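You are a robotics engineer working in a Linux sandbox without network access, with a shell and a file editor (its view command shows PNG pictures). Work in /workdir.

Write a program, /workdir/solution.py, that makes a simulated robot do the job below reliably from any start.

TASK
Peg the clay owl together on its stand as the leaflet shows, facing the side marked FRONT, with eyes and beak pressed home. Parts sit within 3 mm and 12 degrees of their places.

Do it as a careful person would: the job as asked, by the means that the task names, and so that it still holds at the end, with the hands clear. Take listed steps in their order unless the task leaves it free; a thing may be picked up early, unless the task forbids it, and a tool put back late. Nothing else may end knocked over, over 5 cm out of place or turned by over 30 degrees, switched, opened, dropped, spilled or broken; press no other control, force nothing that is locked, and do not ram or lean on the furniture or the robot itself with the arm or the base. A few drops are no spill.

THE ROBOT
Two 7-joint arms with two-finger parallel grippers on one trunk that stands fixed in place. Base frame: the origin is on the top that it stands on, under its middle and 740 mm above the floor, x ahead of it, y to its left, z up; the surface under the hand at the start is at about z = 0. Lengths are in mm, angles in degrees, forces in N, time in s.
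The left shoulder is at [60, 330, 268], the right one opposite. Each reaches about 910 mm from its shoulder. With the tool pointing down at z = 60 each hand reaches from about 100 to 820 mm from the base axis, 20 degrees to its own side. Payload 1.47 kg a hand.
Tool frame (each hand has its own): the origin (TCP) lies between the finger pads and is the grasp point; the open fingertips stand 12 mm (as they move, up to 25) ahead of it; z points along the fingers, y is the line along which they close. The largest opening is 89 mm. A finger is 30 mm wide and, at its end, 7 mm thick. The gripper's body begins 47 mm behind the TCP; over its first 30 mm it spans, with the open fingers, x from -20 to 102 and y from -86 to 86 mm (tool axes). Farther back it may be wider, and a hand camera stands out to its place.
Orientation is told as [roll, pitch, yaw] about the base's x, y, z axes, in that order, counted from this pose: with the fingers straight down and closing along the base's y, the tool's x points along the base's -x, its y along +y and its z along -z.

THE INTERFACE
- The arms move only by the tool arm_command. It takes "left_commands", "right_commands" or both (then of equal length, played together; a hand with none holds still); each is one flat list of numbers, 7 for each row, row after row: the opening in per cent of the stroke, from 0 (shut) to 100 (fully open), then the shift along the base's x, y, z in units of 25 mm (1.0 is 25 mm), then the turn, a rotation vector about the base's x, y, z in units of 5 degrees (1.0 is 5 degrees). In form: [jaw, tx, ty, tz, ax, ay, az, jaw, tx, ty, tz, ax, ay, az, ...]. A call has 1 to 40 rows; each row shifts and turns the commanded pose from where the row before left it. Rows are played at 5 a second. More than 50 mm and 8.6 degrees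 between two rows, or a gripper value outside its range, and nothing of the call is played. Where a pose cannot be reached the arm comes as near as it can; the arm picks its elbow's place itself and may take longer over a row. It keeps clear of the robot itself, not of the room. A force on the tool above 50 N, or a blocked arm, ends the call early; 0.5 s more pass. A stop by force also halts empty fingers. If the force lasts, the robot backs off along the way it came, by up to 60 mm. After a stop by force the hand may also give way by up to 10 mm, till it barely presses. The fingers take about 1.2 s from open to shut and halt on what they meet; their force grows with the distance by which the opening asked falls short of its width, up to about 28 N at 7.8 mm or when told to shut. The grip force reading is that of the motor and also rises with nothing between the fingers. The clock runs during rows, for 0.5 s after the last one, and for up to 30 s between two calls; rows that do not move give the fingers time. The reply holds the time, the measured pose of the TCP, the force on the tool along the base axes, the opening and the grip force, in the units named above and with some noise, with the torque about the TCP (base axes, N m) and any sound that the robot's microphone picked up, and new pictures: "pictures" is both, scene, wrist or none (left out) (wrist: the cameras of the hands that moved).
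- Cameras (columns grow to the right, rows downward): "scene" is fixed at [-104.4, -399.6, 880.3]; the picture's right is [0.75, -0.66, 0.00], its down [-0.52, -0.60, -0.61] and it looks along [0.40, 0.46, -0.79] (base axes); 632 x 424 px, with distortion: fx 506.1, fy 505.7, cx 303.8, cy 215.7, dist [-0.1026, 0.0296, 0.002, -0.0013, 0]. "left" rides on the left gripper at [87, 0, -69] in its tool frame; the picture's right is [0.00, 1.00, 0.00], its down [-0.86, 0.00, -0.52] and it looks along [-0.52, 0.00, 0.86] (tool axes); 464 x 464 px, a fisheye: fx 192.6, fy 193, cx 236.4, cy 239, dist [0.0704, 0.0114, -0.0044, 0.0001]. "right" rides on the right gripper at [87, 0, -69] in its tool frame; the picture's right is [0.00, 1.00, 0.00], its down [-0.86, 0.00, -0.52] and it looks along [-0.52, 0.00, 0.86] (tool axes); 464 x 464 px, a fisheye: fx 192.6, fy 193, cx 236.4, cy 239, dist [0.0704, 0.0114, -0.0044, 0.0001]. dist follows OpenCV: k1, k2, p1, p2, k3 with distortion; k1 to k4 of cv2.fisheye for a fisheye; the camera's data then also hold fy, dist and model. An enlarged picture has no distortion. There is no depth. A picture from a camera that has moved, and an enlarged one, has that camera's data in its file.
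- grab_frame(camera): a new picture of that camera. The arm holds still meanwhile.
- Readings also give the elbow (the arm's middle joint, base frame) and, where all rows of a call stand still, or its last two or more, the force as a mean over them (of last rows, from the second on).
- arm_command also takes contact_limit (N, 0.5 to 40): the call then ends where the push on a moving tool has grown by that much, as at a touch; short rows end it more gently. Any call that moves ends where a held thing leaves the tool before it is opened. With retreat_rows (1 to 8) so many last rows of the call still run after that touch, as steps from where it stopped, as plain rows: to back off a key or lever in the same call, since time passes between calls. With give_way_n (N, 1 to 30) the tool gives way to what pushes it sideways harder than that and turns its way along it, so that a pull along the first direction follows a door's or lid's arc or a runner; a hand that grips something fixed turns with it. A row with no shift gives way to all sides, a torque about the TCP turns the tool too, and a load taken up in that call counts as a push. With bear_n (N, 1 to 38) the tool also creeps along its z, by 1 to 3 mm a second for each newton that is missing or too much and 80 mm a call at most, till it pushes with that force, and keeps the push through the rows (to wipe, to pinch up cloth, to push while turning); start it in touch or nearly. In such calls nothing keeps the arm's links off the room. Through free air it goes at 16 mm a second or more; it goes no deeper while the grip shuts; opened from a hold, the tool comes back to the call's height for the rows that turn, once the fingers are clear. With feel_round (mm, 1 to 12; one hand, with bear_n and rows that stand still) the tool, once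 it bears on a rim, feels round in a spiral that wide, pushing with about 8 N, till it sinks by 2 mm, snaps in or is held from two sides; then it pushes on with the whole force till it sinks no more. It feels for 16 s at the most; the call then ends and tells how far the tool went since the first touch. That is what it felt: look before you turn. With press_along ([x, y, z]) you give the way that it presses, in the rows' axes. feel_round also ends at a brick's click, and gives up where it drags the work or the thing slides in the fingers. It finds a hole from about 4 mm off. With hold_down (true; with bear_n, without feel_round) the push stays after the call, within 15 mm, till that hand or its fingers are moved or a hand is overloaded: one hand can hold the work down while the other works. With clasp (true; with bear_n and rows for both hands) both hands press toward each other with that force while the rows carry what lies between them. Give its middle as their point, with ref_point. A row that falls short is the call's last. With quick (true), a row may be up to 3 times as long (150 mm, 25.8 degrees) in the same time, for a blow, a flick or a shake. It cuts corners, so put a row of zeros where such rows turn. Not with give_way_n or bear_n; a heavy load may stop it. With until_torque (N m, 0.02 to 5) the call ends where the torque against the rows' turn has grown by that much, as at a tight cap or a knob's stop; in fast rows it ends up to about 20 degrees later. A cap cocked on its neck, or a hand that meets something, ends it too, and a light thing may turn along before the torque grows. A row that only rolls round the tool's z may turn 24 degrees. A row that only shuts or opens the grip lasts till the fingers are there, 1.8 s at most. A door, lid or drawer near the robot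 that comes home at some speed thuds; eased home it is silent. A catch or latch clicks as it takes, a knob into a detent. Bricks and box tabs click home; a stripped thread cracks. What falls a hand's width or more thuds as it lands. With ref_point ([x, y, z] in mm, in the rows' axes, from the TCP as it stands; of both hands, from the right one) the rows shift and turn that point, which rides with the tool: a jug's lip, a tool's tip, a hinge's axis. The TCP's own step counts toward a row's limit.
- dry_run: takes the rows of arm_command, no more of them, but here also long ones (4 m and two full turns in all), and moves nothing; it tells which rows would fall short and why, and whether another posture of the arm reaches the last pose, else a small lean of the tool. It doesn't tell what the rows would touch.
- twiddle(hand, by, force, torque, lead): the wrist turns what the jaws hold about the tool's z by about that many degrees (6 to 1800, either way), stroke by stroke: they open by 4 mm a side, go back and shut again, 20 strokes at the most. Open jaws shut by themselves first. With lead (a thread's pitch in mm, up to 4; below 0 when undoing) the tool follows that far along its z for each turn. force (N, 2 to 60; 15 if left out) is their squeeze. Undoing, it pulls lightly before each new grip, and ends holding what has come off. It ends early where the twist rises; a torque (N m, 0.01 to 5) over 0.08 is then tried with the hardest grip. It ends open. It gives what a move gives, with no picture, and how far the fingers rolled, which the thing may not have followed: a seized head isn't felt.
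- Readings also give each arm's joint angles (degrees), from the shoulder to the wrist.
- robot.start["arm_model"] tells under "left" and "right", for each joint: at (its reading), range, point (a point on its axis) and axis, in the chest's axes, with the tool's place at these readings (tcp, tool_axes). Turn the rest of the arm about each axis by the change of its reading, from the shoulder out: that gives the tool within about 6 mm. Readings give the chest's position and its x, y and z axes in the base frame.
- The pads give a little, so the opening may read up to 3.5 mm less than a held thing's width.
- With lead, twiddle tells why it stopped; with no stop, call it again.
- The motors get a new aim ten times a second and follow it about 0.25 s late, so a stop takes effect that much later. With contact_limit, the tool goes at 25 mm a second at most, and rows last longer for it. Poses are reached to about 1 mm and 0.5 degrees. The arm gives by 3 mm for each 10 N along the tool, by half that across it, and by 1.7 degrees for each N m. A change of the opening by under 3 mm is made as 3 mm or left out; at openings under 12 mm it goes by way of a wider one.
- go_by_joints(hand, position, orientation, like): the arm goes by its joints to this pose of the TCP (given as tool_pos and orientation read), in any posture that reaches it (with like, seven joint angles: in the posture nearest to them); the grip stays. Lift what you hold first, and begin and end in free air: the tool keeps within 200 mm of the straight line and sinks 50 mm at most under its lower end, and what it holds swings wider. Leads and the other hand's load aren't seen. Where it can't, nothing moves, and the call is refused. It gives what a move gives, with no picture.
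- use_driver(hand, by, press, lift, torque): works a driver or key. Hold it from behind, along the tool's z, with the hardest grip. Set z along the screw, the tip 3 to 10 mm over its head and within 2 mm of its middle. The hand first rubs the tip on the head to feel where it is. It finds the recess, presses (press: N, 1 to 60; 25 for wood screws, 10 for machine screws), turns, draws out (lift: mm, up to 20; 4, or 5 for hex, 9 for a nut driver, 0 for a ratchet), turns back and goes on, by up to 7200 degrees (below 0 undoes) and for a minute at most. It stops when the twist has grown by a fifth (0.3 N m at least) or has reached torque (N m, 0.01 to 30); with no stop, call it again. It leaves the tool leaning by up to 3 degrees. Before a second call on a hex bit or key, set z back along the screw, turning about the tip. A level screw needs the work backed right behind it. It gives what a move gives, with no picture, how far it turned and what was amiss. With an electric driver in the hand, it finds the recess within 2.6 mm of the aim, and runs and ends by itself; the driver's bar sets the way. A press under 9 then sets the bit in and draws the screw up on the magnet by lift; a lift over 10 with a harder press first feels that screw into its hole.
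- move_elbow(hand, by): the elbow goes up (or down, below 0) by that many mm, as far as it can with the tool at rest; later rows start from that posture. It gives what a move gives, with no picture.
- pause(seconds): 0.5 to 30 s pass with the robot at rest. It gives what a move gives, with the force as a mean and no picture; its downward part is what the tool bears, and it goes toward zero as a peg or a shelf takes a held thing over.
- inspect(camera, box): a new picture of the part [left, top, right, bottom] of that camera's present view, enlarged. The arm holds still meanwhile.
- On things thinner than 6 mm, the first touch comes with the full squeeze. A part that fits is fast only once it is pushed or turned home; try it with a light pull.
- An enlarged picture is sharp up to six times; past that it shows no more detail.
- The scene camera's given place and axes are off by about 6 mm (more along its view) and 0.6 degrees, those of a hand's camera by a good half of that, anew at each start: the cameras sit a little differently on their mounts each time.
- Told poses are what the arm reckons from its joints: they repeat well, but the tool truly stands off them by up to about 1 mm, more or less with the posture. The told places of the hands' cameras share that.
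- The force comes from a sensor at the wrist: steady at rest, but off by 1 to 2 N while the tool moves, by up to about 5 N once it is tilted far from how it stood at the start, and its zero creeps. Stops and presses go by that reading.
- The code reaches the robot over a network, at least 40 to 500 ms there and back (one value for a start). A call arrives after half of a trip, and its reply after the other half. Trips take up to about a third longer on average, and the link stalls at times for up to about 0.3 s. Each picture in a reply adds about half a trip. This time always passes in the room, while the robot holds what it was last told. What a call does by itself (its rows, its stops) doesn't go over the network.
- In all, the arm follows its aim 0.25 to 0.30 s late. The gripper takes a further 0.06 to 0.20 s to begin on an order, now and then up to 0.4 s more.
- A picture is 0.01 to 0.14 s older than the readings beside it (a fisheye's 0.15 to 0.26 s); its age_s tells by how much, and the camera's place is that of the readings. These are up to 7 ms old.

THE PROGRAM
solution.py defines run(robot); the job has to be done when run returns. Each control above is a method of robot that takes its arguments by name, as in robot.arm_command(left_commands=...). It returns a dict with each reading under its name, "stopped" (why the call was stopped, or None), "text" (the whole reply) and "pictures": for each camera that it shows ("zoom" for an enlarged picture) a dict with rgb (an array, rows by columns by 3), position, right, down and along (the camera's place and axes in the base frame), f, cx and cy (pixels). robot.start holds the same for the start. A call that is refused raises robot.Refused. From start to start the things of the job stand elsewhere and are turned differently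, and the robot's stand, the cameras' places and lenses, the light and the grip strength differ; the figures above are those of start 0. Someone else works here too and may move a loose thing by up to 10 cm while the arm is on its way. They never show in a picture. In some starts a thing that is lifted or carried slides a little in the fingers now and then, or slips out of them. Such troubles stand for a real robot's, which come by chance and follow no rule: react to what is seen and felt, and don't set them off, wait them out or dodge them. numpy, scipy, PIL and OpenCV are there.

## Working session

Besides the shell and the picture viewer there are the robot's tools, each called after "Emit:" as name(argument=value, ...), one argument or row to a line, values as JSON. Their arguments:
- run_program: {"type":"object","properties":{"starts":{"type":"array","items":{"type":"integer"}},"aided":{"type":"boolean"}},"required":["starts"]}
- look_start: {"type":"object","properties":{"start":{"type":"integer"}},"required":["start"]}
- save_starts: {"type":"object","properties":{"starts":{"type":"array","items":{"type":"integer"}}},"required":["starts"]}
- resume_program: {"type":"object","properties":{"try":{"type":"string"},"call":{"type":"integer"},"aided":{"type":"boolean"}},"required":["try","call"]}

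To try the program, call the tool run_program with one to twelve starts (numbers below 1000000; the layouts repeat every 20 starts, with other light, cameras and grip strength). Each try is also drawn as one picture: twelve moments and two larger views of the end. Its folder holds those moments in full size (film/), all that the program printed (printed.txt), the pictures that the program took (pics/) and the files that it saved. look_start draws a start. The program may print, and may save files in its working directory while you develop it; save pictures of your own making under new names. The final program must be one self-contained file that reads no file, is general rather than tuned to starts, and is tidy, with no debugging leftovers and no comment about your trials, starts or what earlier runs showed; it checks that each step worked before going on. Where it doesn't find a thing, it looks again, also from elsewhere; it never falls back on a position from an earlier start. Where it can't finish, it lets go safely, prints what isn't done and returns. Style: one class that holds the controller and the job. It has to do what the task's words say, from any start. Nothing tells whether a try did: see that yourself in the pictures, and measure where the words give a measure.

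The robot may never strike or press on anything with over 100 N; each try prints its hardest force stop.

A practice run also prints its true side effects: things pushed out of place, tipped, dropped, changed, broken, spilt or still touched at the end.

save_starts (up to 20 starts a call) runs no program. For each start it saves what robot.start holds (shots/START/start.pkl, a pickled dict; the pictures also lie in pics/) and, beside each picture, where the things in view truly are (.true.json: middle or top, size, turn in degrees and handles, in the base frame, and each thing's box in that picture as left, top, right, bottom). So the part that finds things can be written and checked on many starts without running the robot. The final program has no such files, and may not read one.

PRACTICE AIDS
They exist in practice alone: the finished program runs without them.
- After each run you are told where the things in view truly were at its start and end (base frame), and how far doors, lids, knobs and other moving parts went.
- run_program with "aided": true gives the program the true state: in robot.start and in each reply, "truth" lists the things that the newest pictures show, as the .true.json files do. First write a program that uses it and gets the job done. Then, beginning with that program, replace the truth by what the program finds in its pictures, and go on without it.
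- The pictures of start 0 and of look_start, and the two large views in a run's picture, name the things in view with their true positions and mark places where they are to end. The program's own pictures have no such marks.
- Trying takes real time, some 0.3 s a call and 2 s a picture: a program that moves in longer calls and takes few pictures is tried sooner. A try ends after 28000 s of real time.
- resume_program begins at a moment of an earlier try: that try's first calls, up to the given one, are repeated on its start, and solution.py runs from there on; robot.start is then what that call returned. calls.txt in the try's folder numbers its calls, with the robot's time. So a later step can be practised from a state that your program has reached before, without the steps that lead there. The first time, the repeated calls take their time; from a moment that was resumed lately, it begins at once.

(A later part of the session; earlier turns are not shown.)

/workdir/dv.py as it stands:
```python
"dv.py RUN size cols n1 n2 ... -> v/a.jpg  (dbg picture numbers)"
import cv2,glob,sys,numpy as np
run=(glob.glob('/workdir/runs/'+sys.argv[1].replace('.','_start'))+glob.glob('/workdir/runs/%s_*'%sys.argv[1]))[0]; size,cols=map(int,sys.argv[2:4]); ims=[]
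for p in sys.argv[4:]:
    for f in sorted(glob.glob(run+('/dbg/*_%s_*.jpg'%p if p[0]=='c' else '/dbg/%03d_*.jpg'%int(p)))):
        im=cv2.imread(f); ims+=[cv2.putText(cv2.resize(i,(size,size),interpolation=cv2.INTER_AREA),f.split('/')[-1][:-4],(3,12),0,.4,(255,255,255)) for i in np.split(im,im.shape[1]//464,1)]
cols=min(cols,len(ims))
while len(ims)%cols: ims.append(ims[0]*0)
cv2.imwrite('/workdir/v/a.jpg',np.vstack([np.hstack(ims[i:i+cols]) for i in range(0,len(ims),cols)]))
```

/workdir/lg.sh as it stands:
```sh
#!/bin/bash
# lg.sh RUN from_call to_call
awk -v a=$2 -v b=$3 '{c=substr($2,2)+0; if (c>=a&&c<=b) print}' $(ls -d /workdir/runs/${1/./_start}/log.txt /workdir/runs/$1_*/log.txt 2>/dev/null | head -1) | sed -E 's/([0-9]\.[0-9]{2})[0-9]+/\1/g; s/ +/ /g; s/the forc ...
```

```bash
cd /workdir && cat src/i_handling.py
```

```text
    # ------------------------------------------------------------ planning grasps

    def lying_site(self, thing):
        poses = twins_of(thing.shape, thing.T) if thing.shape.twins == 0 else [thing.T]
        return new_site(thing.shape, poses, self.solids_near(thing.T, thing))

    def seat_site(self, thing, step):
        """A part's seat; with a loose peg it may be let go somewhat short of it."""
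        seat = self.seat_of(step)
        out = seat[:3, 2] * (step.slide + 10) - seat[:3, 1] * (4 if step.kind == "wing" else 0)
        shorts = [(0, 0)] if step.tight else [(0, 0), (2, 2.4), (4, 5), (6, 14)]
        poses, costs, outs = zip(*[(T @ pose(Z * short), cost, out - seat[:3, 2] * short)
                                   for short, cost in shorts for T in twins_of(thing.shape, seat)])
        return new_site(thing.shape, poses, self.solids_near(seat, thing), costs, outs, play=3)

    def seat_of(self, step):
        return self.named(step.carrier).T @ step.seat

    def solids_near(self, T, but):
        near = [t for t in self.standing(but) if norm(middle_of(t) - T[:3, 3]) < 180 + t.shape.reach]
        near.sort(key=lambda t: norm(middle_of(t) - T[:3, 3]))
        return as_solids(near) + [(np.eye(4), TRUNK.pieces)] + self.wall_solids

    def way_out(self, tool, out, balls, points, solids):
        """A free way for the hand from a pose, first by the given shift and then on into open air."""
        hover = shifted(tool, out)
        ways = [Z, unit(Z - tool[:3, 2]), -tool[:3, 2]] + list(unit(ring(1, 1, 8)))
        stages = np.array([shifted(hover, way * length) for length in (5, 30, 55, 80, 110, 150) for way in ways])
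        centres = balls[:, :3] @ tool[:3, :3].T + stages[:, None, :3, 3]
        for stage in stages[self.ball_room(centres, balls[:, 3] + 16, FLIGHT_FLOOR) > 0][:8]:
            if gaps(points, straight(hover, stage, 12), solids).min() > 1.5:
                return [tool, hover, stage]
        return None

    def least_strain(self, hand, tool):
        """About how awkward it is for an arm to work with its tool at a pose; more so where that has failed."""
        key = hand, np.round(tool[:3, 1:] * (10, 10, 0.035)).astype(int).tobytes()
        if key not in self.strains:
            joints = postures(hand, tool)[0]
            self.strains[key] = self.strain(hand, joints, True).min() if len(joints) else np.inf
        return self.strains[key] + self.wariness(hand, tool)

    def wariness(self, hand, tool):
        return sum(6 * ramp(norm(np.divide(apart(tool, T), (60, 30))), 1, 0.3) for h, T in self.setbacks if h == hand)

    def access(self, hand, grasp, site, limit, thorough):
        """The best way for a hand to get to a site with a grasp, if that costs less than the limit."""
        costs, best = rough_costs(site, [grasp])[0], None
        for k in np.argsort(costs):
            if costs[k] >= limit:
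                break
            found = Record(cost=costs[k] + (0 if site.partner else self.least_strain(hand, site.poses[k] @ grasp.tool)))
            if thorough and found.cost < limit:
                if (hand, grasp.key, k) not in site.checked:
                    site.checked[hand, grasp.key, k] = self.close_check(hand, grasp, site, k)
                found = site.checked[hand, grasp.key, k]
            if found and found.cost < limit:
                best, limit = found, found.cost - 0.7
        return best

    def close_check(self, hand, grasp, site, k):
        """Checks all the way to one pose of a site, and finds how wide the jaws may open there."""
        tool, width, part = site.poses[k] @ grasp.tool, grasp.width, [(site.poses[k], site.shape.pieces)]
        if site.partner:
            return parting(site.shape, new_grasp(inverse(ALOFT) @ tool, width), site.partner)
        passage = [shifted(tool, site.outs[k] * share) for share in (0, 0.1, 0.25, 0.45, 0.7, 1)]
        least = width + max(grasp.play, site.play)
        points = hand_points(width, least, True)
        if gaps(points, tool, site.solids)[0] + grasp.slack < LEAST_GAP:
            return None
        gap = gaps(points, passage, site.solids).min()
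        if min(gap, gaps(hand_points(least, least, True), passage, part).min()) + grasp.slack < LEAST_GAP:
            return None
        balls = np.r_[hand_balls(least + 7), [[*apply(inverse(grasp.tool), site.shape.middle), site.shape.reach]]]
        load = np.c_[apply(inverse(grasp.tool), site.shape.hull), np.zeros(len(site.shape.hull))]
        way = self.way_out(tool, site.outs[k], balls, np.r_[points, load], site.solids)
        if way is None:
            return None
        opening = next((wide for wide in (least + 7, least + 4, least + 2) if min(gap, 1.9) - 0.1
                        < gaps(hand_points(width, wide, True), passage, site.solids).min()), least)
        strain = self.tracks_out(hand, way)[1]
        return Record(cost=site.costs[k] + gap_cost(gap + grasp.slack) + strain.min() + 6 * ramp((strain < np.inf).sum(), 5, 1)
                      + self.wariness(hand, tool), way=way, opening=opening, T=site.poses[k])

    def serve(self, hand, grasp, sites, limit, thorough):
        """How a grasp serves at all of some sites, if that costs less than the limit."""
        found = Record(cost=grasp.cost, hand=hand, grasp=grasp, accesses=[])
        for site in sites:
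            access = self.access(hand, grasp, site, limit - found.cost, thorough)
            if not access:
                return None
            found.cost += access.cost
            found.accesses.append(access)
        return found

    def best_grasp(self, options, sites, hands, limit):
        """The hand and grasp that serve best at all of some sites, or None."""
        best = None
        for first in range(0, len(options), 24):
            batch = [g for g in options[first:first + 24] if g.bound < limit]
            for site in sites:
                batch = [g for g, costs in zip(batch, rough_costs(site, batch)) if g.cost + costs.min() < limit]
            for grasp, hand in product(batch, hands):
                found = self.serve(hand, grasp, sites, limit, False) and self.serve(hand, grasp, sites, limit, True)
                if found:
                    best, limit = found, found.cost - 0.7
        return best

    def plan(self, thing, step):
        """How to pick a part up: for its seat, else for passing it to the other hand, else for laying it down elsewhere."""
        self.map_obstacles()
        shape, source, seat = thing.shape, self.lying_site(thing), self.seat_site(thing, step)
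        options, laying = grasps(shape, thing.T), LAYING_COST * (1 + self.layings / 2)
        best = self.best_grasp(options, [seat, source], HANDS, UTMOST_COST)
        if best: best.how = "direct"  #DEV
        for hand in HANDS if not best or best.cost > PASSING_COST + 6 else ():
            plain = self.best_grasp(options, [source], [hand], 45)
            takers = grasps(shape, self.seat_of(step))
            for _ in range(6) if plain else ():
                limit = (best.cost - 1 if best else 50) - PASSING_COST
                taker = self.best_grasp(takers, [seat], [OTHER[hand]], limit - plain.cost)
                if not taker:
                    break
                giver = self.best_grasp(options, [passing_site(shape, taker.grasp), source], [hand], limit - taker.cost)
                if giver:
                    best = Record(**{**vars(giver), "cost": giver.cost + taker.cost + PASSING_COST})
                    best.how = "pass"  #DEV
                takers = [g for g in takers if norm(np.divide(apart(g.tool, taker.grasp.tool), (14, 35))) > 1]
            if plain and (not best or plain.cost + laying < best.cost):
                best = Record(**{**vars(plain), "cost": plain.cost + laying})
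                best.how = "lay"  #DEV
        if not best or best.cost > laying + 10:
            options = sorted(options + grasps(shape, thing.T, makeshift_pinches), key=lambda g: g.bound)
            narrow = new_site(shape, source.poses, source.solids, 4, play=3)
            plain = self.best_grasp(options, [narrow], HANDS, best.cost - laying if best else 45)
            if plain: plain.how = "makeshift"  #DEV
            best = Record(**{**vars(plain), "cost": plain.cost + laying}) if plain else best
        return best

    def free_places(self, thing):
        """Places on the table with room round them, the best first."""
        stand = self.named("stand").T[:3, 3]
        places = np.array(list(product(np.arange(150, 560, 30.0), np.arange(-480, 481, 30.0), [10])))
        room = np.min([piece_distance(p, apply(inverse(T), places)) for T, pieces in
                       as_solids(self.standing(thing)) + [(np.eye(4), TRUNK.pieces)] for p in pieces], 0)
        wide = self.ball_room((places + 150 * Z)[:, None], 0, -100)
        arms = np.min([norm(places[:, :2] - shoulder(hand)[:2]) for hand in HANDS], 0)
        worth = np.minimum(room, 90) + np.minimum(wide, 200) / 3 + np.minimum(arms, 300) / 3 - norm(places - stand) / 30
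        worth += self.random.uniform(0, 15, len(worth))
        return [p[:2] for p in places[np.argsort(-worth)][room[np.argsort(-worth)] > thing.shape.reach + 15]]

    # ------------------------------------------------------------ handling parts

    def holds(self, hand):
        """Whether the part is still between the jaws; if not, its place is no longer known."""
        thing = self.held[hand]
        if thing and self.width(hand) < 1.2:
            LOG("LOST", thing.kind, self.width(hand))  #DEV
            self.held[hand] = None
            self.forget(thing)
        return self.held[hand] is not None

    def hold_of(self, hand):
        """The grasp that a hand has on its part, as last seen."""
        thing, width = self.held[hand], round(self.width(hand) + 0.5)
        part = [(ALOFT @ thing.grip, thing.shape.pieces)]
        play = next((play for play in (3, 5, 8, 12, 20, 30)
                     if gaps(hand_points(width + play, width + play, True), ALOFT, part)[0] > 0.4 or width + play > 70), 45)
        return new_grasp(inverse(thing.grip), width, 0, min(play, 81 - width), 0.9)

    def refit(self, thing, views, doubt, carrier=None):
        """Fits a part, and what is to carry it, anew to fresh views; tells whether it was found (None: it is hidden)."""
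        trials = [new_thing(thing.kind, thing.T, doubt)]
        if carrier:
            trials.append(new_thing(carrier.kind, carrier.T, (0.9, 0.05) if carrier.kind == "stand" else (0.9, 2)))
        others = [t for t in self.things if t is not thing and t is not carrier]
        adjust(trials, views, others, (3.5, 2.5, 1.5, 1, 0.7, 0.5, 0.5))
        if trials[0].seen < 25:
            LOG("  hidden", thing.kind)  #DEV
            return None
        if trials[0].agreement < (0.7 if len(views) > 1 else 0.45):
            found = recognise([thing.kind], views, others + trials[1:], middle_of(thing), 2 * thing.shape.area, self.random,
                              thing.T)
            LOG("  sought", round(trials[0].agreement, 2), found and round(found.agreement, 2))  #DEV
            if found and found.agreement > trials[0].agreement + 0.1:
                trials[0].T = nearest_twin(thing.shape, found.T, thing.T)
                adjust(trials, views, others, (1.5, 1, 0.7, 0.5))
        LOG("  refit", thing.kind, len(views), [(round(t.agreement, 2), t.seen) for t in trials], *misfit(thing.shape, trials[0].T, thing.T)); SHOW(thing.kind, views, trials)  #DEV
        if trials[0].agreement < 0.45:
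            return False
        if carrier and trials[1].agreement > 0.3:
            self.place(carrier, trials[1].T)
        self.place(thing, trials[0].T)
        for hand in HANDS:
            if self.held[hand] is thing:
                thing.grip = inverse(self.tool(hand)) @ thing.T
        return True

    def close_up(self, hand, thing):
        view = self.zoom(hand, middle_of(thing), 2 * thing.shape.reach + 25)
        view.slack = (0.15, 0.03)
        return view

    def approach(self, hand, way):
        """Takes a hand to the last halt on its way in; whatever comes of it, the next try is to differ."""
        self.setbacks.append((hand, way[0]))
        if not self.stage(hand, way):
            LOG("  NOSTAGE")  #DEV
            return False
        if self.move(hand, way[2]) and self.move(hand, way[1], rest=2, contact_limit=10):
            return True
        self.move(hand, way[2], step=8)
        return False

    def close_on(self, hand, thing, hover, tool):
        """Brings the open jaws round a part and shuts them; tells whether they hold it."""
        self.move(hand, [hover, tool], step=3, contact_limit=6)
        LOG("  down", self.tool(hand)[:3, 3] - tool[:3, 3], self.reply[hand + "_force"])  #DEV
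        if apart(self.tool(hand), tool)[0] > 2.5:
            return False
        opening = self.width(hand)
        self.set_jaws(hand, 0)
        LOG("  width", self.width(hand), self.reply[hand + "_force"], self.reply[hand + "_grasp_force"])  #DEV
        if self.width(hand) < 1.2:
            self.set_jaws(hand, opening)
            return False
        if self.held[OTHER[hand]]:
            self.held[OTHER[hand]] = None
            self.set_jaws(OTHER[hand], self.width(OTHER[hand]) + 11)
        self.held[hand], thing.grip = thing, inverse(self.tool(hand)) @ thing.T
        return True

    def take(self, hand, thing, access):
        """Picks a part up from where it lies."""
        tool, hover, stage = access.way
        self.set_jaws(hand, access.opening)
        self.setbacks.append((hand, tool))
        if not self.stage(hand, access.way) or not self.unmoved(self.frame(hand)):
            return
        before = apply(inverse(thing.T), apply(tool, 20 * Z))
        there = (self.move(hand, [stage, hover], rest=2, contact_limit=10)
                 and self.refit(thing, [self.close_up(hand, thing)], (0.8, 0.8, 0.3, 0.5, 0.5, 1.5)) is not False)
        shift = apply(thing.T, before) - apply(tool, 20 * Z)
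        if there and norm(shift) < 3.5 and differ(thing.shape, thing.T, access.T) < 5:
            self.close_on(hand, thing, shifted(hover, shift), shifted(tool, shift))
        self.move(hand, hover, step=8)
        self.move(hand, stage, rest=2)
        if self.holds(hand):
            self.refit(thing, [self.close_up(hand, thing)], (0.5, 2.5))
        else:
            self.forget(thing)

    def offer(self, hand, way):
        """Holds the part out, low and beside the stand, where the other hand can follow a way given in this tool's axes."""
        self.map_obstacles()
        other, facing = OTHER[hand], turn_onto(Z - way[0][:3, 2], SIDE[hand] * Y)
        turns = Rotation.from_euler("yxz", self.random.uniform(-1, 1, (500, 3)) * (180, 25, 45), degrees=True).as_matrix()
        places = self.random.uniform((200, -220, 110), (480, 220, 330), (500, 3))
        poses = np.array([pose(place, R @ facing) for place, R in zip(places, turns)])
        costs = places[:, 2] / 60 + 4 * ramp(norm((places - self.named("stand").T[:3, 3])[:, :2]), 160, 80)
< truncated lines 262-277 >
...   return
        self.meeting, way = True, thing.T @ access.way
        if self.approach(other, way):
            if (self.holds(hand) and self.refit(thing, [self.close_up(h, thing) for h in HANDS], (1.5, 6))
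                    and parting(thing.shape, new_grasp(access.way[0], grasp.width), self.hold_of(hand))):
                way = thing.T @ access.way
                self.close_on(other, thing, way[1], way[0])
            self.move(other, way[1], step=5)
            self.move(other, way[2], rest=2)
            if self.holds(other):
                self.refit(thing, [self.close_up(other, thing)], (0.4, 2))
        self.meeting = False

    def let_go(self, hand, access):
        """Opens the jaws and draws the hand back."""
        self.held[hand] = None
        self.set_jaws(hand, access.opening)
        self.shift(hand, (access.way[1] - access.way[0])[:3, 3], step=5)
        self.move(hand, access.way[2], rest=2)

    def lay(self, hand, step=None):
        """Lays the held part down at a free place, so that it can be taken from there for a step."""
        self.map_obstacles()
        thing, shape, hold, found = self.held[hand], self.held[hand].shape, self.hold_of(hand), []
        attitudes = [(turn(X * tilt), 3 * k) for k, tilt in enumerate(shape.rests)]
        attitudes += [(TOOL_DOWN @ turn(Y * lean) @ thing.grip[:3, :3], 20) for lean in (0, -35, 35)]
        for i, place in enumerate(self.free_places(thing)[:30]):
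            poses, costs = zip(*[(T, above + cost) for R, cost in attitudes for above in (0.7, 3, 7, 15, 30)
                                 for T in twins_of(shape, laid(shape, place, turn(Z * 137.5 * i) @ R, above))])
            access = self.access(hand, hold, new_site(shape, poses, self.solids_near(poses[0], thing), costs), 70, True)
            if access:
                plan = step and self.plan(new_thing(thing.kind, shifted(access.T, -Z * lowest(shape, access.T))), step)
                found.append((access.cost + (plan.cost if plan else 60 if step else 0), access))
                if min(cost for cost, _ in found) < 10 + 3 * len(found):
                    break
        LOG("  lay", [round(cost) for cost, _ in found])  #DEV
        self.layings += 1
        for _, access in sorted(found, key=lambda f: f[0]):
            if self.holds(hand) and self.approach(hand, access.way):
                self.move(hand, access.way[0], step=3, contact_limit=5)
                self.let_go(hand, access)
                self.forget(thing)

    # ------------------------------------------------------------ putting the owl together

    def line_up(self, hand, step, home, access):
        """Brings the held part just over its seat, as both hands' cameras show them; tells whether it is there."""
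        thing, seat, other = self.held[hand], self.seat_of(step), OTHER[hand]
        mouth = apply(seat, Z * (step.slide if step.slide > 12 else 0))
        way = straight(access.way[1], access.way[0]) + straight(access.way[0], access.way[2], 30)
        track = follow(hand, self.joints(hand), way)[:, 0]
        self.set_jaws(other, STROKE)
        size, views = 2 * thing.shape.reach + 45, []
        for attempt in range(4):
            keys = [mouth + seat[:3, 2] * out for out in (6, 0.5, 1, 3, 12)] + [middle_of(thing)]
            middle = (mouth + middle_of(thing)) / 2
            views = [self.zoom(other, middle, size)] if views else []
            if self.aim(keys, 2 * views + [self.camera(hand)], [other], (20, 32, 45), 230, thing, track):
                views.append(self.zoom(other, middle, size))
            if not self.holds(hand) or not self.refit(thing, views + [self.close_up(hand, thing)],
                                                      (1, 2) if attempt else (1.5, 6), self.named(step.carrier)):
                return False
            tool = self.seat_of(step) @ home @ inverse(thing.grip)
            width = round(self.width(hand))
            gap = gaps(hand_points(width, width + 3, True), shifted(tool, seat[:3, 2]), self.solids_near(seat, thing))[0]
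            ready = self.seat_of(step) @ pose(Z * (step.slide + 3.5), home[:3, :3])
            LOG("  off", *misfit(thing.shape, thing.T, ready), "gap %.1f" % gap)  #DEV
            if gap < -0.6 or apart(tool, access.way[0])[1] > 12:
                return False
            lined_up = attempt and apart(thing.T, ready)[0] < 3 and apart(thing.T, ready)[1] < 5
            self.move(hand, ready @ inverse(thing.grip), step=4, rest=2, contact_limit=8)
            if lined_up:
                return True
        return False

    def push(self, hand, direction, travel, force):
        """Pushes so far along a direction, or till a force is reached; then takes the load off the arm."""
        goal = shifted(self.tool(hand), direction * travel)
        if self.move(hand, goal, step=2 if force < 10 else 1.2, contact_limit=force):
            lag = (goal - self.tool(hand))[:3, 3] @ direction
            if lag > 1:
                self.shift(hand, -direction * (lag - 0.5))

    def push_home(self, hand, thing):
        """Pushes on a tight part with growing force, till it is heard to snap in."""
        for force in (20, 30, 39):
            if not self.snapped:
                self.push(hand, -thing.T[:3, 2], 3 + 0.6 * force, force)
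                LOG("  home", force, self.reply[hand + "_force"], self.width(hand))  #DEV
        thing.snapped = self.snapped

    def offset(self, thing, step):
        return misfit(thing.shape, thing.T, self.seat_of(step))[0]

    def feel_in(self, hand, step, short):
        """Slides the held part into its seat; where it catches, the sideways force tells where to try next."""
        thing, axes = self.held[hand], self.seat_of(step)[:3, :3]
        out, odds, force = axes[:, 2], np.exp(-norm(MISSES) / 0.8), 5
        for _ in range(12):
            self.push(hand, -out, self.offset(thing, step)[2] - short + force / 6, force)
            off, free = self.offset(thing, step), self.force(hand)
            LOG("  push", force, off, free, self.width(hand))  #DEV
            if off[2] < short + (3.5 if step.tight else 1) or force > 15:
                break
            self.shift(hand, -2 * out, step=1, rest=2)
            lean, way = (self.force(hand) - free) @ axes[:, :2], MISSES - off[:2]
            LOG("  lean", (self.force(hand) - free) @ axes); SHOW("push", [self.zoom(OTHER[hand], middle_of(thing), 90)], [thing])  #DEV
            if off[2] < step.slide - step.taper - 2:
                force += 6
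                self.shift(hand, 3 * out + axes[:, :2] @ np.clip(0.15 * lean, -0.6, 0.6))
            else:
                odds *= ramp(norm(way), 0.2, 1.2) * (1 + 0.9 * unit(way) @ lean / max(norm(lean), 2.5)) ** 2
                best = ((norm(MISSES[:, None] - MISSES) < 0.55) @ odds).argmax()
                self.shift(hand, out * max(step.slide + 4 - off[2], 4), axes[:, :2] @ way[best], step=3, rest=1)

    def insert(self, hand, step, access):
        """Sets the held part into its seat and lets go, or comes back out with it."""
        thing, home = self.held[hand], inverse(self.seat_of(step)) @ access.T
        if not self.approach(hand, access.way):
            return
        self.snapped = False
        lined_up = self.holds(hand) and self.line_up(hand, step, home, access)
        if lined_up:
            self.feel_in(hand, step, home[2, 3])
        if not lined_up or self.offset(thing, step)[2] > min(step.slide - step.taper - 2, 20):
            self.shift(hand, self.seat_of(step)[:3, 2] * max(step.slide + 3.5 - self.offset(thing, step)[2], 0), step=4)
            self.move(hand, access.way[1], step=5)
            self.move(hand, access.way[2], rest=1)
            return
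        if step.tight:
            self.push_home(hand, thing)
        self.let_go(hand, access)
        views = [self.zoom(h, middle_of(thing), 2 * thing.shape.reach + 45) for h in HANDS if self.sees(h, middle_of(thing), [])]
        self.check(thing, step, views)

    def sits(self, thing, step):
        """Whether a part, as last seen, is in a step's seat, home or not."""
        if thing.kind != step.kind or not self.named(step.carrier):
            return False
        off, turned = misfit(thing.shape, thing.T, self.seat_of(step))
        return norm(off[:2]) < 2.8 and turned < 11 and -3 < off[2] < step.slide - 3

    def check(self, thing, step, views=()):
        """Looks whether a part is in its seat; if not, it has to be found anew."""
        for count in (2, 3):
            views = self.look_round(middle_of(thing), 2 * thing.shape.reach + 45, count, views, heights=(20, 40), but=thing)
            found = self.refit(thing, views, (1.5, 4), self.named(step.carrier))
            LOG("  SEATED" if found else "  UNSEEN", thing.kind, *misfit(thing.shape, thing.T, self.seat_of(step)))  #DEV
            if found and self.sits(thing, step):
                thing.step = step
                return
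            views = ()
        self.forget(thing)

    def press(self, thing):
        """Presses a seated part home with the shut fingers."""
        self.map_obstacles()
        site, proud = self.lying_site(thing), self.offset(thing, thing.step)[2]
        site.outs = 12 * site.poses[:, :3, 2]
        plan = self.best_grasp(presses(thing.shape), [site], HANDS, 45)
        LOG("  PRESS", plan and (plan.hand, round(plan.cost, 1), plan.accesses[0].way[0][:3, 2]))  #DEV
        thing.pressed += 1
        if plan:
            hand, way, self.snapped = plan.hand, plan.accesses[0].way, False
            self.set_jaws(hand, 0)
            if self.approach(hand, way):
                self.push(hand, -thing.T[:3, 2], proud + 19, 8)
                if thing.step.tight:
                    self.push_home(hand, thing)
                self.move(hand, way[1], step=4)
                self.move(hand, way[2], rest=1)
            self.set_jaws(hand, STROKE)

    def straighten(self, thing):
        """Grips a seated part that has turned in its play, and turns it back."""
        self.map_obstacles()
        plan = self.best_grasp(grasps(thing.shape, thing.T), [self.lying_site(thing)], HANDS, 30)
        LOG("  STRAIGHTEN", thing.kind, plan and (plan.hand, round(plan.cost, 1)))  #DEV
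        if plan:
            hand, access = plan.hand, plan.accesses[0]
            self.set_jaws(hand, access.opening)
            if self.approach(hand, access.way):
                if self.close_on(hand, thing, access.way[1], access.way[0]):
                    yaw = turn_vector(self.seat_of(thing.step)[:3, :3] @ thing.T[:3, :3].T) * Z
                    self.move(hand, nudged(thing.T, np.r_[0, 0, 0, yaw]) @ inverse(thing.grip), rest=2, contact_limit=15)
                self.let_go(hand, access)

    def fetch(self, step):
        """Tries to pick up a part for a step; tells whether there was a way to."""
        self.gather()
        plans = [(self.plan(t, step), t) for t in self.things if t.kind == step.kind and t.step is None]
        plans = [(plan, thing) for plan, thing in plans if plan]
        if plans:
            plan, thing = min(plans, key=lambda p: p[0].cost)
            LOG("PLAN", step.kind, plan.hand, plan.how, round(plan.cost, 1), middle_of(thing), "tilts", [angle_between(a.way[0][:3, 2], -Z).round() for a in plan.accesses[::-1]], "origin", inverse(plan.grasp.tool)[:3, 3], plan.grasp.width)  #DEV
            self.take(plan.hand, thing, plan.accesses[-1])
        return bool(plans)

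    def deliver(self, hand, step):
        """Takes the held part to its seat, or to the other hand if that gets there better, or else back to the table."""
        self.map_obstacles()
        shape, hold, seat = self.held[hand].shape, self.hold_of(hand), self.seat_site(self.held[hand], step)
        access = self.access(hand, hold, seat, UTMOST_COST, True)
        taker = self.best_grasp(grasps(shape, self.seat_of(step)), [passing_site(shape, hold), seat], [OTHER[hand]],
                                access.cost - PASSING_COST if access else UTMOST_COST)
        LOG("  deliver", hand, access and (round(access.cost, 1), access.way[0][:3, 2]), taker and ("PASS", round(taker.cost, 1)))  #DEV
        if taker:
            self.pass_over(hand, taker.grasp, taker.accesses[0])
        elif access:
            self.insert(hand, step, access)
        else:
            self.lay(hand, step)

    def seated(self, step):
        return next((thing for thing in self.things if thing.step is step), None)

    def is_home(self, step):
        thing = self.seated(step)
        if not thing or not self.named(step.carrier):
            return False
        proud = self.offset(thing, step)[2]
        if step.tight:
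            return thing.snapped and proud < 2.5 or thing.pressed > 1 and proud < 1.2
        return proud < (2.5 if thing.pressed else 1.3)

    def do_step(self, step):
        """Works at a step till its part is seen to be home; tells whether it is."""
        self.setbacks, self.layings = [], 0
        for _ in range(24):
            thing, hand = self.seated(step), next((hand for hand in HANDS if self.holds(hand)), None)
            if self.is_home(step) or not self.named(step.carrier):
                break
            if thing:
                self.press(thing)
                self.check(thing, step)
            elif hand:
                self.deliver(hand, step)
            elif not self.fetch(step):
                break
        return self.is_home(step)

    def review(self):
        """Turns the head straight and looks the whole owl over; tells whether all parts are home."""
        head = self.named("head")
        for _ in range(2):
            if head is self.named("head") and misfit(head.shape, head.T, self.seat_of(head.step))[1] > 2.5:
                self.straighten(head)
                self.check(head, head.step)
        views = self.look_round(apply(self.named("stand").T, 95 * Z), 170, 4, heights=(20, 35))
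        for step in STEPS:
            if self.seated(step) and self.named(step.carrier):
                self.check(self.seated(step), step, views)
        return all(self.is_home(step) for step in STEPS)

    def leave(self):
        """Empties the hands and takes them clear."""
        for hand in HANDS:
            if self.holds(hand):
                self.lay(hand)
        self.map_obstacles()
        for hand in HANDS:
            self.make_way(hand, None)

    def build(self):
        try:
            for _ in range(2) if self.get_bearings() else ():
                if not all(self.do_step(step) for step in STEPS) or self.review():
                    break
        except self.robot.Refused as refusal:
            print("A call was refused:", refusal)
        self.leave()
        left = [step.kind for step in STEPS if not self.is_home(step)]
        print("Not done: " + ", ".join(left) if left else "The owl is pegged together.")


def run(robot):
    OwlBuilder(robot).build()
```

```bash
cd /workdir && ./lg.sh 016.2 22 135 200 | grep -v "STOP stopped"
```

```text
 53 c22 fixture stand [360.07 -50.24 -0.08] [0.89, 0.58, 0.6, 0.58]
 54 c22 fingers 0.49 [360.16 -50.14 -0.52]
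 54 c22 mounts [(array([-0.37, 0.48, 2.67]), array([0.18, 0.2 , 0.36])), (array([ 0.37, 3.82, -1.01]), array([ 0.19, -0.06, 0.18]))]
 67 c30 forget leaflet
 78 c35 fixture low block [ 220.46 -305.87 -0.01] [0.79]
 84 c39 fixture tall block [422.64 149.86 -0.07] [0.93, 0.39]
 84 c39 spots [(array([325., 28., 25.]), 'brown', 902, 4), (array([210., -89., 13.]), 'orange', 302, 3), (array([ 402., -274., 6.]), 'brown', 1323, 3), (array([ 312., -164., 15.]), 'orange', 280, 2), 
 91 c44 examine [324.55 27.7 24.68] brown 902 2 ('wing', 0.95, array([324.15, 30.16, 19.23]), 33, -0.2)
 100 c51 examine [210.14 -89.35 13.25] orange 302 2 ('foot', 0.96, array([210.36, -88.47, 8.87]), 39, 0.3)
 108 c58 examine [ 402.47 -274.36 5.74] brown 1323 2 ('wing', 0.94, array([ 395.74, -275.14, 6.44]), 65, 0.3)
 109 c58 examine [ 402.47 -274.36 5.74] brown 1323 2 ('tail', 0.94, array([ 428.01, -255.26, 6.85]), 92, 0.9)
 113 c60 examine [ 312.45 -163.81 15.16] orange 280 2 ('foot', 0.98, array([ 310.74, -163. , 8.04]), 39, -0.5)
 117 c62 examine [227.9 138.99 27.14] grey 2175 2 ('head', 0.97, array([227.92, 140.94, 20.31]), 0, 0.3)
 118 c62 examine [159.17 -41.97 34.85] grey 2728 2 ('body', 1.0, array([159.56, -42.08, 33.43]), 0, 0.7)
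 118 c62 dots [] [0.37]
 127 c70 examine [ 204.6 -337.75 26.84] grey 403 2 ('eye', 0.84, array([ 204.53, -335.43, 21.23]), 0, 10.1)
 130 c72 examine [324.02 119.14 7.85] brown 82 2 ('tuft', 0.98, array([320.24, 119.38, 5.97]), 95, -0.1)
 142 c80 examine [ 243.19 -330.04 10. ] orange 192 2 ('beak', 0.98, array([ 250.79, -325.3 , 25.47]), 0, 10.1)
 162 c92 examine [ 253.78 -270.42 20.57] grey 118 2 ('eye', 0.37, array([ 255.71, -271.67, 17.76]), 62, 8.9)
 168 c94 examine [ 253.78 -270.42 20.57] grey 118 3 ('eye', 0.19, array([ 246.46, -266.54, 22.49]), 134, 8.6)
 175 c99 examine [ 256.11 -378.07 10. ] grey 219 2 ('eye', 0.14, array([ 259.04, -370.15, 27.02]), 76, 17.1)
 179 c101 examine [ 256.11 -378.07 10. ] grey 219 3 ('eye', 0.15, array([ 241.19, -363.3 , 18.42]), 62, 9.6)
 179 c101 examine [ 178.65 -318.31 19.54] grey 100 2 ('eye', 0.28, array([ 185.2 , -312.62, 16.63]), 58, 8.2)
 187 c101 no route right 177 47
 192 c103 examine [ 178.65 -318.31 19.54] grey 100 3 ('eye', 0.2, array([ 185.98, -312.26, 17.48]), 57, 9.2)
 193 c103 examine [ 266.87 -307.65 21.67] grey 89 2 ('eye', 0.3, array([ 256.67, -309.4 , 17.21]), 70, 7.7)
 197 c105 examine [ 266.87 -307.65 21.67] grey 89 3 ('eye', 0.18, array([ 259.32, -310.41, 22.38]), 142, 8.8)
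 203 c109 examine [ 438.93 -440.83 10. ] brown 78 2 ('tuft', 0.97, array([ 434.39, -444.93, 6.86]), 96, 0.8)
 214 c117 spots [(array([ 257., -377., 14.]), 'grey', 226, 2), (array([ 210., -467., 3.]), 'grey', 195, 2), (array([ 180., -322., 13.]), 'grey', 117, 2), (array([ 268., -313., 10.]), 'grey', 94, 2), (
 221 c124 examine [ 256.95 -376.91 13.94] grey 226 2 ('eye', 0.22, array([ 257.12, -371.55, 28.94]), 178, 17.6)
 229 c128 examine [ 256.95 -376.91 13.94] grey 226 3 ('eye', 0.18, array([ 256.68, -370.34, 27.19]), 169, 14.8)
 232 c130 examine [ 210.37 -467.19 2.95] grey 195 2 ('eye', 0.99, array([ 206.89, -457.79, 7.41]), 53, -0.4)
 232 c130 ==== STEP 0 foot clock 268.6
 238 c130 PLAN foot left direct 5.1 [ 310.74 -163. 8.44] tilts [39.0, 0.0] origin [-5. -0. 24.99] 20
```

```bash
cd /workdir && cat src/d_shapes.py
```

```text
def level(x, y, z, yaw=0.0):
    return pose((x, y, z), turn(Z * yaw))


def both_sides(points, colour):
    return [piece(points, colour), piece(points * [-1, 1, 1], colour)]


# A pegged part has its origin at the root of its peg, which points along -z and is widest along x.
# Body, head and stand have theirs at the foot of their axis, and their front toward -x.
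FOOT_SEATS = [level(-35, 16 * s, 36.6, -90 - 20 * s) for s in (1, -1)]
TAIL_SEAT = level(34, 0, 36.6, 90)
WING_SEATS = [level(0, 14.5, 56, 180), level(0, -14.5, 56)]
EYE_SEATS = [pose((-19, 11.8 * s, 24.5), turn(-90 * Y)) for s in (1, -1)]
BEAK_SEAT = pose((-19, 0, 9.5), turn(-90 * Y))
TUFT_SEATS = [level(0, 13.5 * s, 40, 90) for s in (1, -1)]
SLOT, BORE = oblong(8.4, 3.4), oblong(8.6, 8.6)
PEG = piece(stack(oblong, (8, 3, 2), (8, 3, -9.85), (5, 1, -12)), "wood")
PIN = piece(stack(ring, (2, 2), (2, -9.15), (0.8, -12)), "wood")
BREAST_DOTS = np.array([(-25.6, y, z) for z, row in ((18.3, [0]), (26.1, [-5.2, 5.2]), (34.5, [-10.5, 0, 10.5]),
                                                     (43, [-5.1, 5.1])) for y in row])

# grips: (middle, closing axis, dislike).  rests: turns about x in which a part lies on the table.
BY_PEG = ((0, 0, -6.7), X, 0)
SHAPES = {
    "foot": solid([piece(lump((0, 0.9, 3.9), (8.95, 11.1, 9.1), (2.64, 2.5), floor=0), "orange"),
                   piece(lump((0, -9.2, 2.9), (3.6, 7.65, 4.8), floor=0, count=300), "orange"),
                   *both_sides(lump((5.9, -9.3, 2.9), (3.6, 7.65, 4.8), turned=Z * 17.5, floor=0, count=300), "orange"),
                   PEG],
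                  grips=[((0, 0, 5), X, 0), BY_PEG], rests=[39, 155, 168]),
    "tail": solid([piece(lump((0, 0, 13.15), (6.8, 5.9, 18.6), (2, 2.22), floor=0), "brown"),
                   *both_sides(lump((7.57, 0, 13.1), (6.8, 5.9, 18.6), (2, 2.22), Y * 16.75, 0), "brown"), PEG],
                  twins=2, grips=[((0, 0, 22), X, 0), ((0, 0, 14), Y, 0), BY_PEG], rests=[92]),
    "wing": solid([piece(cut(lump((0, -16.55, -14.9), (17.5, 6.8, 22.6), (2.2, 2.2)), Y, -13.1), "brown"),
                   piece(lump((0, -7.6, 3), (11.5, 12.4, 6.05), (2.6, 2.8), floor=0), "brown"),
                   piece(cut(lump((0, -16.55, -32.4), (5.3, 4.1, 14.5), count=300), Y, -13.1), "brown"),
                   *both_sides(cut(lump((8.3, -16.55, -28.5), (5.3, 4.1, 14.5), turned=Y * 1.5, count=300), Y, -13.1),
                               "brown"), PEG],
                  grips=[((0, -7.6, 3), X, 0), ((0, -16.55, -15), X, 0), ((0, -18, -22), Y, 3), ((0, -8, 4.5), Z, 6)],
                  rests=[-65.5, 90]),
    "tuft": solid([piece(lump((0, 0, 1.9), (7.8, 6.2, 19.1), (1.8, 1.8), floor=0), "brown"), PEG],
                  twins=2, grips=[((0, 0, 7.5), X, 0), ((0, 0, 7.5), Y, 0), BY_PEG], rests=[95]),
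    "beak": solid([piece(stack(ring, (6.8, 0), (6.45, 8.7), (0.85, 18.8)), "orange"), PIN],
                  twins=0, grips=[((0, 0, 8.3), X, 0), BY_PEG], rests=[92, 63, 119, 0]),
    "eye": solid([piece(stack(ring, (10.5, 0), (10.55, 8.1), (7.9, 10.2)), "grey"), PIN],
                 [mark(level(0, 0, 10.1), ring(4.8))],
                 twins=0, grips=[((0, 0, 6), X, 0), BY_PEG], rests=[53, 180, 90, 0]),
    "body": solid([piece(cut(lump((0, 0, 28), (25.05, 27.05, 34), (2.7, 2.7), floor=0, count=1500), Z, 55.9), "grey"),
                   piece(stack(ring, (9.5, 50), (9.5, 65.5)), "grey")],
                  [mark(level(0, 0, 65.5), BORE), mark(spin(X * 180), BORE)] + [mark(seat, SLOT) for seat in WING_SEATS],
                  grips=[((0, 0, 29), X, 1), ((0, 0, 29), Y, 0)], rests=[0, 90, -90]),
    "head": solid([piece(cut(cut(lump((0, 0, 20.5), (24, 28, 23.4), (3, 3), floor=0, count=1500), Z, 39.95), -X, 19),
                         "grey")],
                  [mark(spin(X * 180), BORE)] + [mark(seat, SLOT) for seat in TUFT_SEATS]
                  + [mark(seat, ring(2.3)) for seat in EYE_SEATS + [BEAK_SEAT]],
                  grips=[((0, 0, 20.5), Y, 0), ((2.5, 0, 20.5), X, 0)], rests=[0, 90, -90, 180]),
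    "stand": solid([piece(stack(oblong, (150, 150, 0), (150, 150, 17.8), (146.5, 146.5, 20)), "grey"),
                    piece(stack(oblong, (8.05, 8.05, 25), (8.05, 8.05, 116.2), (2.95, 2.95, 121.2)), "grey"),
                    piece(cut(lump((0, 0, 28), (62, 62, 10), (2.5, 3)), Z, 36.6), None),
                    piece(corners((-12, -97, 0), (12, 97, 3.5)), None),
                    piece(corners((-5, -92, 0), (5, 92, 7.5)), None)],
                   [mark(seat, SLOT) for seat in FOOT_SEATS + [TAIL_SEAT]]),
    "low block": solid([piece(corners((-47.5, -100, 0), (47.5, 100, 22)), "wood")], twins=2),
    "tall block": solid([piece(corners((-37.5, -50, 0), (37.5, 50, 4)), "wood"),
                         piece(corners((-4.7, -50, 0), (19.3, 50, 54)), "wood")],
                        [mark(level(2.8, y, 54, 90), SLOT) for y in (-28, 28)]),
    "leaflet": solid([piece(apply(pose((0, 0, 2), turn(Y * 28)), corners((0, -210, 0), (4, 210, 298))), "grey"),
                      piece(np.r_[corners((6, -210, 0), (193, 210, 3)), corners((140, -208, 255), (143, 208, 257))], None)]),
}
FINGER_SIDES = solid([piece(corners((-1, -1, -1), (1, 1, 1)), None)],  # of the wide open hand, facing its camera
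                     [mark(pose((15.2, y, 2.1), turn(Y * 90)), oblong(16, 5.2)) for y in (-48.95, 48.95)])
TRUNK = solid([piece(stack(ring, (51, 0), (51, 60)), None), piece(corners((-38, -36, 60), (38, 36, 90)), None),
               piece(corners((-115, -29, 86), (75, 29, 114)), None),
               piece(np.r_[ring(18, 110, 12) + (-6, 0, 0), ring(18, 900, 12) + (-200, 0, 0)], None)]
              + [piece(stack(ring, (radius, 0), (radius, top)) + (60, y, 0), None)
                 for y in (-330, 330) for radius, top in ((66, 22), (50, 200))])
TRUNK_BOXES = [box(np.eye(4), (-115, -45, 0), (62, 45, 114)), box(np.eye(4), (0, -29, 86), (75, 29, 114)),
               box(pose((-6, 0, 110), turn(-Y * 13.8)), (-20, -20, 0), (20, 20, 900))]

# The leaflet's order.  Each part slides so far along its seat's z onto the thing that carries it.
STEPS = [Record(kind=kind, carrier=carrier, seat=seat, slide=slide, taper=2.5 if slide == 12 else 5,
                tight=kind in ("eye", "beak"))
         for kind, carrier, seats, slide in (
    ("foot", "stand", FOOT_SEATS, 12), ("tail", "stand", [TAIL_SEAT], 12), ("body", "stand", [level(0, 0, 36.6)], 84.6),
    ("wing", "body", WING_SEATS, 12), ("head", "stand", [level(0, 0, 102.1)], 19.1), ("eye", "head", EYE_SEATS, 12),
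    ("beak", "head", [BEAK_SEAT], 12), ("tuft", "head", TUFT_SEATS, 12)) for seat in seats]
```

```bash
cd /workdir && cat lg.sh; sed -n 35,135p runs/016_start2/log.txt | grep -v "STOP stopped" | tr -s ' ' | cut -c1-170
```

```text
#!/bin/bash
# lg.sh RUN from_call to_call
awk -v a=$2 -v b=$3 '{c=substr($2,2)+0; if (c>=a&&c<=b) print}' $(ls -d /workdir/runs/${1/./_start}/log.txt /workdir/runs/$1_*/log.txt 2>/dev/null | head -1) | sed -E 's/([0-9]\.[0-9]{2})[0-9]+/\1/g; s/ +/ /g; s/the force on the tool changed by as much as was asked.*/LIMIT/' | cut -c1-${4:-170}
 250 c137 refit foot 1 [(1.0, 109)] [-0.02 0.19 -0.14] 0.1584718901742369
 251 c138 down [ 0.51 -0.47 -0.3 ] [0.3, 0.4, -0.2]
 253 c139 width 19.5 [0.3, 0.2, -0.1] 27.8
 256 c142 refit foot 1 [(0.89, 107)] [-0.15 -0. 0.06] 0.6057107117776079
 256 c142 deliver left (2.4, array([ 0.01, 0. , -1. ])) None
 275 c149 refit foot 2 [(0.75, 82), (0.8, 234)] [ 0.58 -3.69 1.38] 4.076465370656297
 275 c149 off [ 0.23 -3.45 7.72] 4.2854596569158945 gap 0.7
 281 c151 no route right 179 13
 299 c155 sought 0.7 0.17
 299 c155 refit foot 3 [(0.7, 58), (0.85, 342)] [-0.26 -0.35 -0.08] 0.3943091710218088
 299 c155 off [0.34 0.15 0.22] 0.7693128858735144 gap 0.8
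 303 c157 push 5 [ 0.53 -0.16 9.31] [-0.2 -0.5 -0.5] 18.0
 304 c158 lean [ 0.45 -3.87 5.2 ]
 309 c161 push 5 [ 0.51 -0.45 7.61] [ 0.4 -1.8 -0.9] 18.0
 310 c162 lean [ 2.4 1.3 -1.3]
 315 c165 push 5 [ 0.51 -1.06 8.1 ] [-1.4 1.1 -0.2] 18.0
 316 c166 lean [-0.47 -0.17 3.8 ]
 320 c169 push 5 [ 1.18 -0.86 8.53] [ 0.2 -0.2 0.2] 18.0
 321 c170 lean [-0.41 -0.04 2.1 ]
 325 c173 push 5 [ 1.29 -0.29 10.13] [ 0. 0. -0.4] 18.0
 326 c174 lean [-1.19 -1.7 4.6 ]
 330 c177 push 5 [ 0.96 -1.25 9.54] [ 2.4 0.7 -1.4] 18.0
 331 c178 lean [-1.01 -1.32 2.8 ]
 335 c181 push 5 [ 1.9 -2.83 11.74] [-0.2 0.1 0.4] 18.0
 336 c182 lean [-0.97 -1.41 4.2 ]
 340 c186 push 5 [ 0.55 -0.85 3.06] [ 4.3 -4.6 -1.5] 18.0
 342 c187 lean [-4.77 -5.88 4.5 ]
 345 c191 push 11 [ 0.37 -0.78 2.55] [ 4.9 -5.5 -3.4] 18.0
 349 c196 refit foot 2 [(0.99, 139), (0.88, 153)] [-0.82 1.83 -1.26] 0.6476797538359408
 349 c196 SEATED foot [-0.45 1.02 0.94] 0.5427008397658026
 349 c196 ==== STEP 1 foot clock 379.6
 356 c196 PLAN foot left lay 19.2 [210.36 -88.47 8.6 ] tilts [1.0] origin [ 3.21 0. 20.32] 20
 362 c202 refit foot 1 [(1.0, 158)] [0.15 0.03 0.35] 0.27532128429993596
 364 c203 down [ 0.19 -0.11 -0.18] [-0.2, -0.5, -0.1]
 365 c204 width 18.8 [-0.3, -0.4, -0.1] 27.9
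 368 c207 refit foot 1 [(0.71, 168)] [0.04 0.17 0. ] 0.2414855218824813
 369 c207 deliver left None None
 370 c207 lay [11]
 385 c216 forget foot
 394 c224 spots [(array([541., 327., 8.]), 'orange', 337, 2), (array([ 254., -373., 17.]), 'grey', 268, 2), (array([ 267., -310., 23.]), 'grey', 176, 2), (array([ 255., -
 400 c228 examine [541.29 327.02 8.41] orange 337 2 ('foot', 0.95, array([539.67, 329.93, 9.09]), 39, 0.5)
 401 c228 PLAN foot left direct 9.9 [539.67 329.93 8.66] tilts [29.0, 10.0] origin [ 5.87 -0. 25.92] 20
 406 c234 refit foot 1 [(0.9, 132)] [-0.25 -0.07 0.08] 0.12743047252228934
 408 c235 down [0.31 0.34 0.77] [0.3, -0.2, -0.3]
 409 c236 width 18.8 [0.4, -0.2, -0.1] 27.8
 413 c239 refit foot 1 [(0.87, 119)] [ 0.31 -0.04 0.2 ] 1.8106125004018088
 413 c239 deliver left (3.9, array([-0.15, -0.08, -0.99])) None
 428 c246 refit foot 2 [(0.87, 33), (0.81, 111)] [ 0.14 -0.05 0.01] 0.833666288834849
 428 c246 off [ 0.05 -0.24 6.64] 0.5408976252548895 gap 1.1
 433 c248 no route right 159 22
 436 c248 no route right 152 212
 441 c249 refit foot 2 [(0.82, 30), (0.81, 91)] [-0.05 0.24 0.1 ] 0.4520769358168258
 441 c249 off [-0.13 0.21 0.13] 0.8115413796140063 gap 1.5
 444 c251 push 5 [-1.16 -0.8 11.55] [-2.4 1.6 1.3] 18.5
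 445 c252 lean [-1.02 -0.48 1.9 ]
 448 c255 push 5 [ 0.74 0.23 13.25] [-2.1 0.6 -0.1] 18.5
 449 c256 lean [-1.19 -0.63 4.5 ]
 452 c259 push 5 [ 0.22 0.84 13.95] [-1.7 0.7 0. ] 18.5
 454 c260 lean [0.78 0.68 2.9 ]
 457 c263 push 5 [-0.59 -0.69 11.75] [-0.7 -0.1 0.2] 18.5
 458 c264 lean [-1.06 -0.57 3.3 ]
 461 c267 push 5 [-1.75 -0.37 11.95] [-1.3 0. 0.8] 18.5
 462 c268 lean [-1.4 -0.34 3.4 ]
 465 c271 push 5 [-2.67 -1.47 12.25] [-0.8 -0.1 0.5] 18.0
 467 c272 lean [-1.63 -0.68 4.1 ]
 470 c275 push 5 [-3.15 -0.76 12.25] [-0.6 -0.1 0.4] 18.0
 471 c276 lean [-1.91 -0.58 4.1 ]
 474 c279 push 5 [-3.84 -1.47 12.15] [-0.6 -0.1 0.5] 18.0
 475 c280 lean [0.16 0.16 3.2 ]
 478 c283 push 5 [-3.79 -2.23 12.25] [-0.5 0.1 0.8] 18.0
 479 c284 lean [-1.47 -0.53 4.4 ]
 482 c287 push 5 [-2.97 -1.15 12.15] [-0.9 0. 0.5] 18.0
 484 c288 lean [ 0.83 -0.94 3.1 ]
 487 c291 push 5 [-3.93 -2.61 12.15] [-1. -0.5 0.4] 18.0
 488 c292 lean [-1.63 -0.68 4.1 ]
 491 c295 push 5 [-3.75 -4.16 12.15] [-0.5 -0.1 0.5] 18.0
 492 c296 lean [-1.54 -0.71 4.3 ]
 497 c301 deliver left (9.5, array([-0.14, -0.1 , -0.99])) None
 511 c309 refit foot 2 [(0.9, 67), (0.87, 121)] [ 0.01 -0.17 -0.36] 3.18088640792358
 511 c309 off [0.23 0.2 5.73] 3.1731751155152095 gap -1.6
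 514 c312 deliver left None None
 515 c312 lay [11]
```

```bash
cd /workdir && python3 dv.py 016.2 400 4 c149 c155 c246 c249 c253 c265 c281 c297; ls runs/016_start2/dbg | grep -E "c(149|155|246|249|25[0-9]|28[0-9])" 
```

```text
028_c149_foot.jpg
028_c149_foot.pkl
029_c155_foot.jpg
029_c155_foot.pkl
044_c246_foot.jpg
044_c246_foot.pkl
045_c249_foot.jpg
045_c249_foot.pkl
046_c253_push.jpg
046_c253_push.pkl
047_c257_push.jpg
047_c257_push.pkl
053_c281_push.jpg
053_c281_push.pkl
054_c285_push.jpg
054_c285_push.pkl
055_c289_push.jpg
055_c289_push.pkl
```

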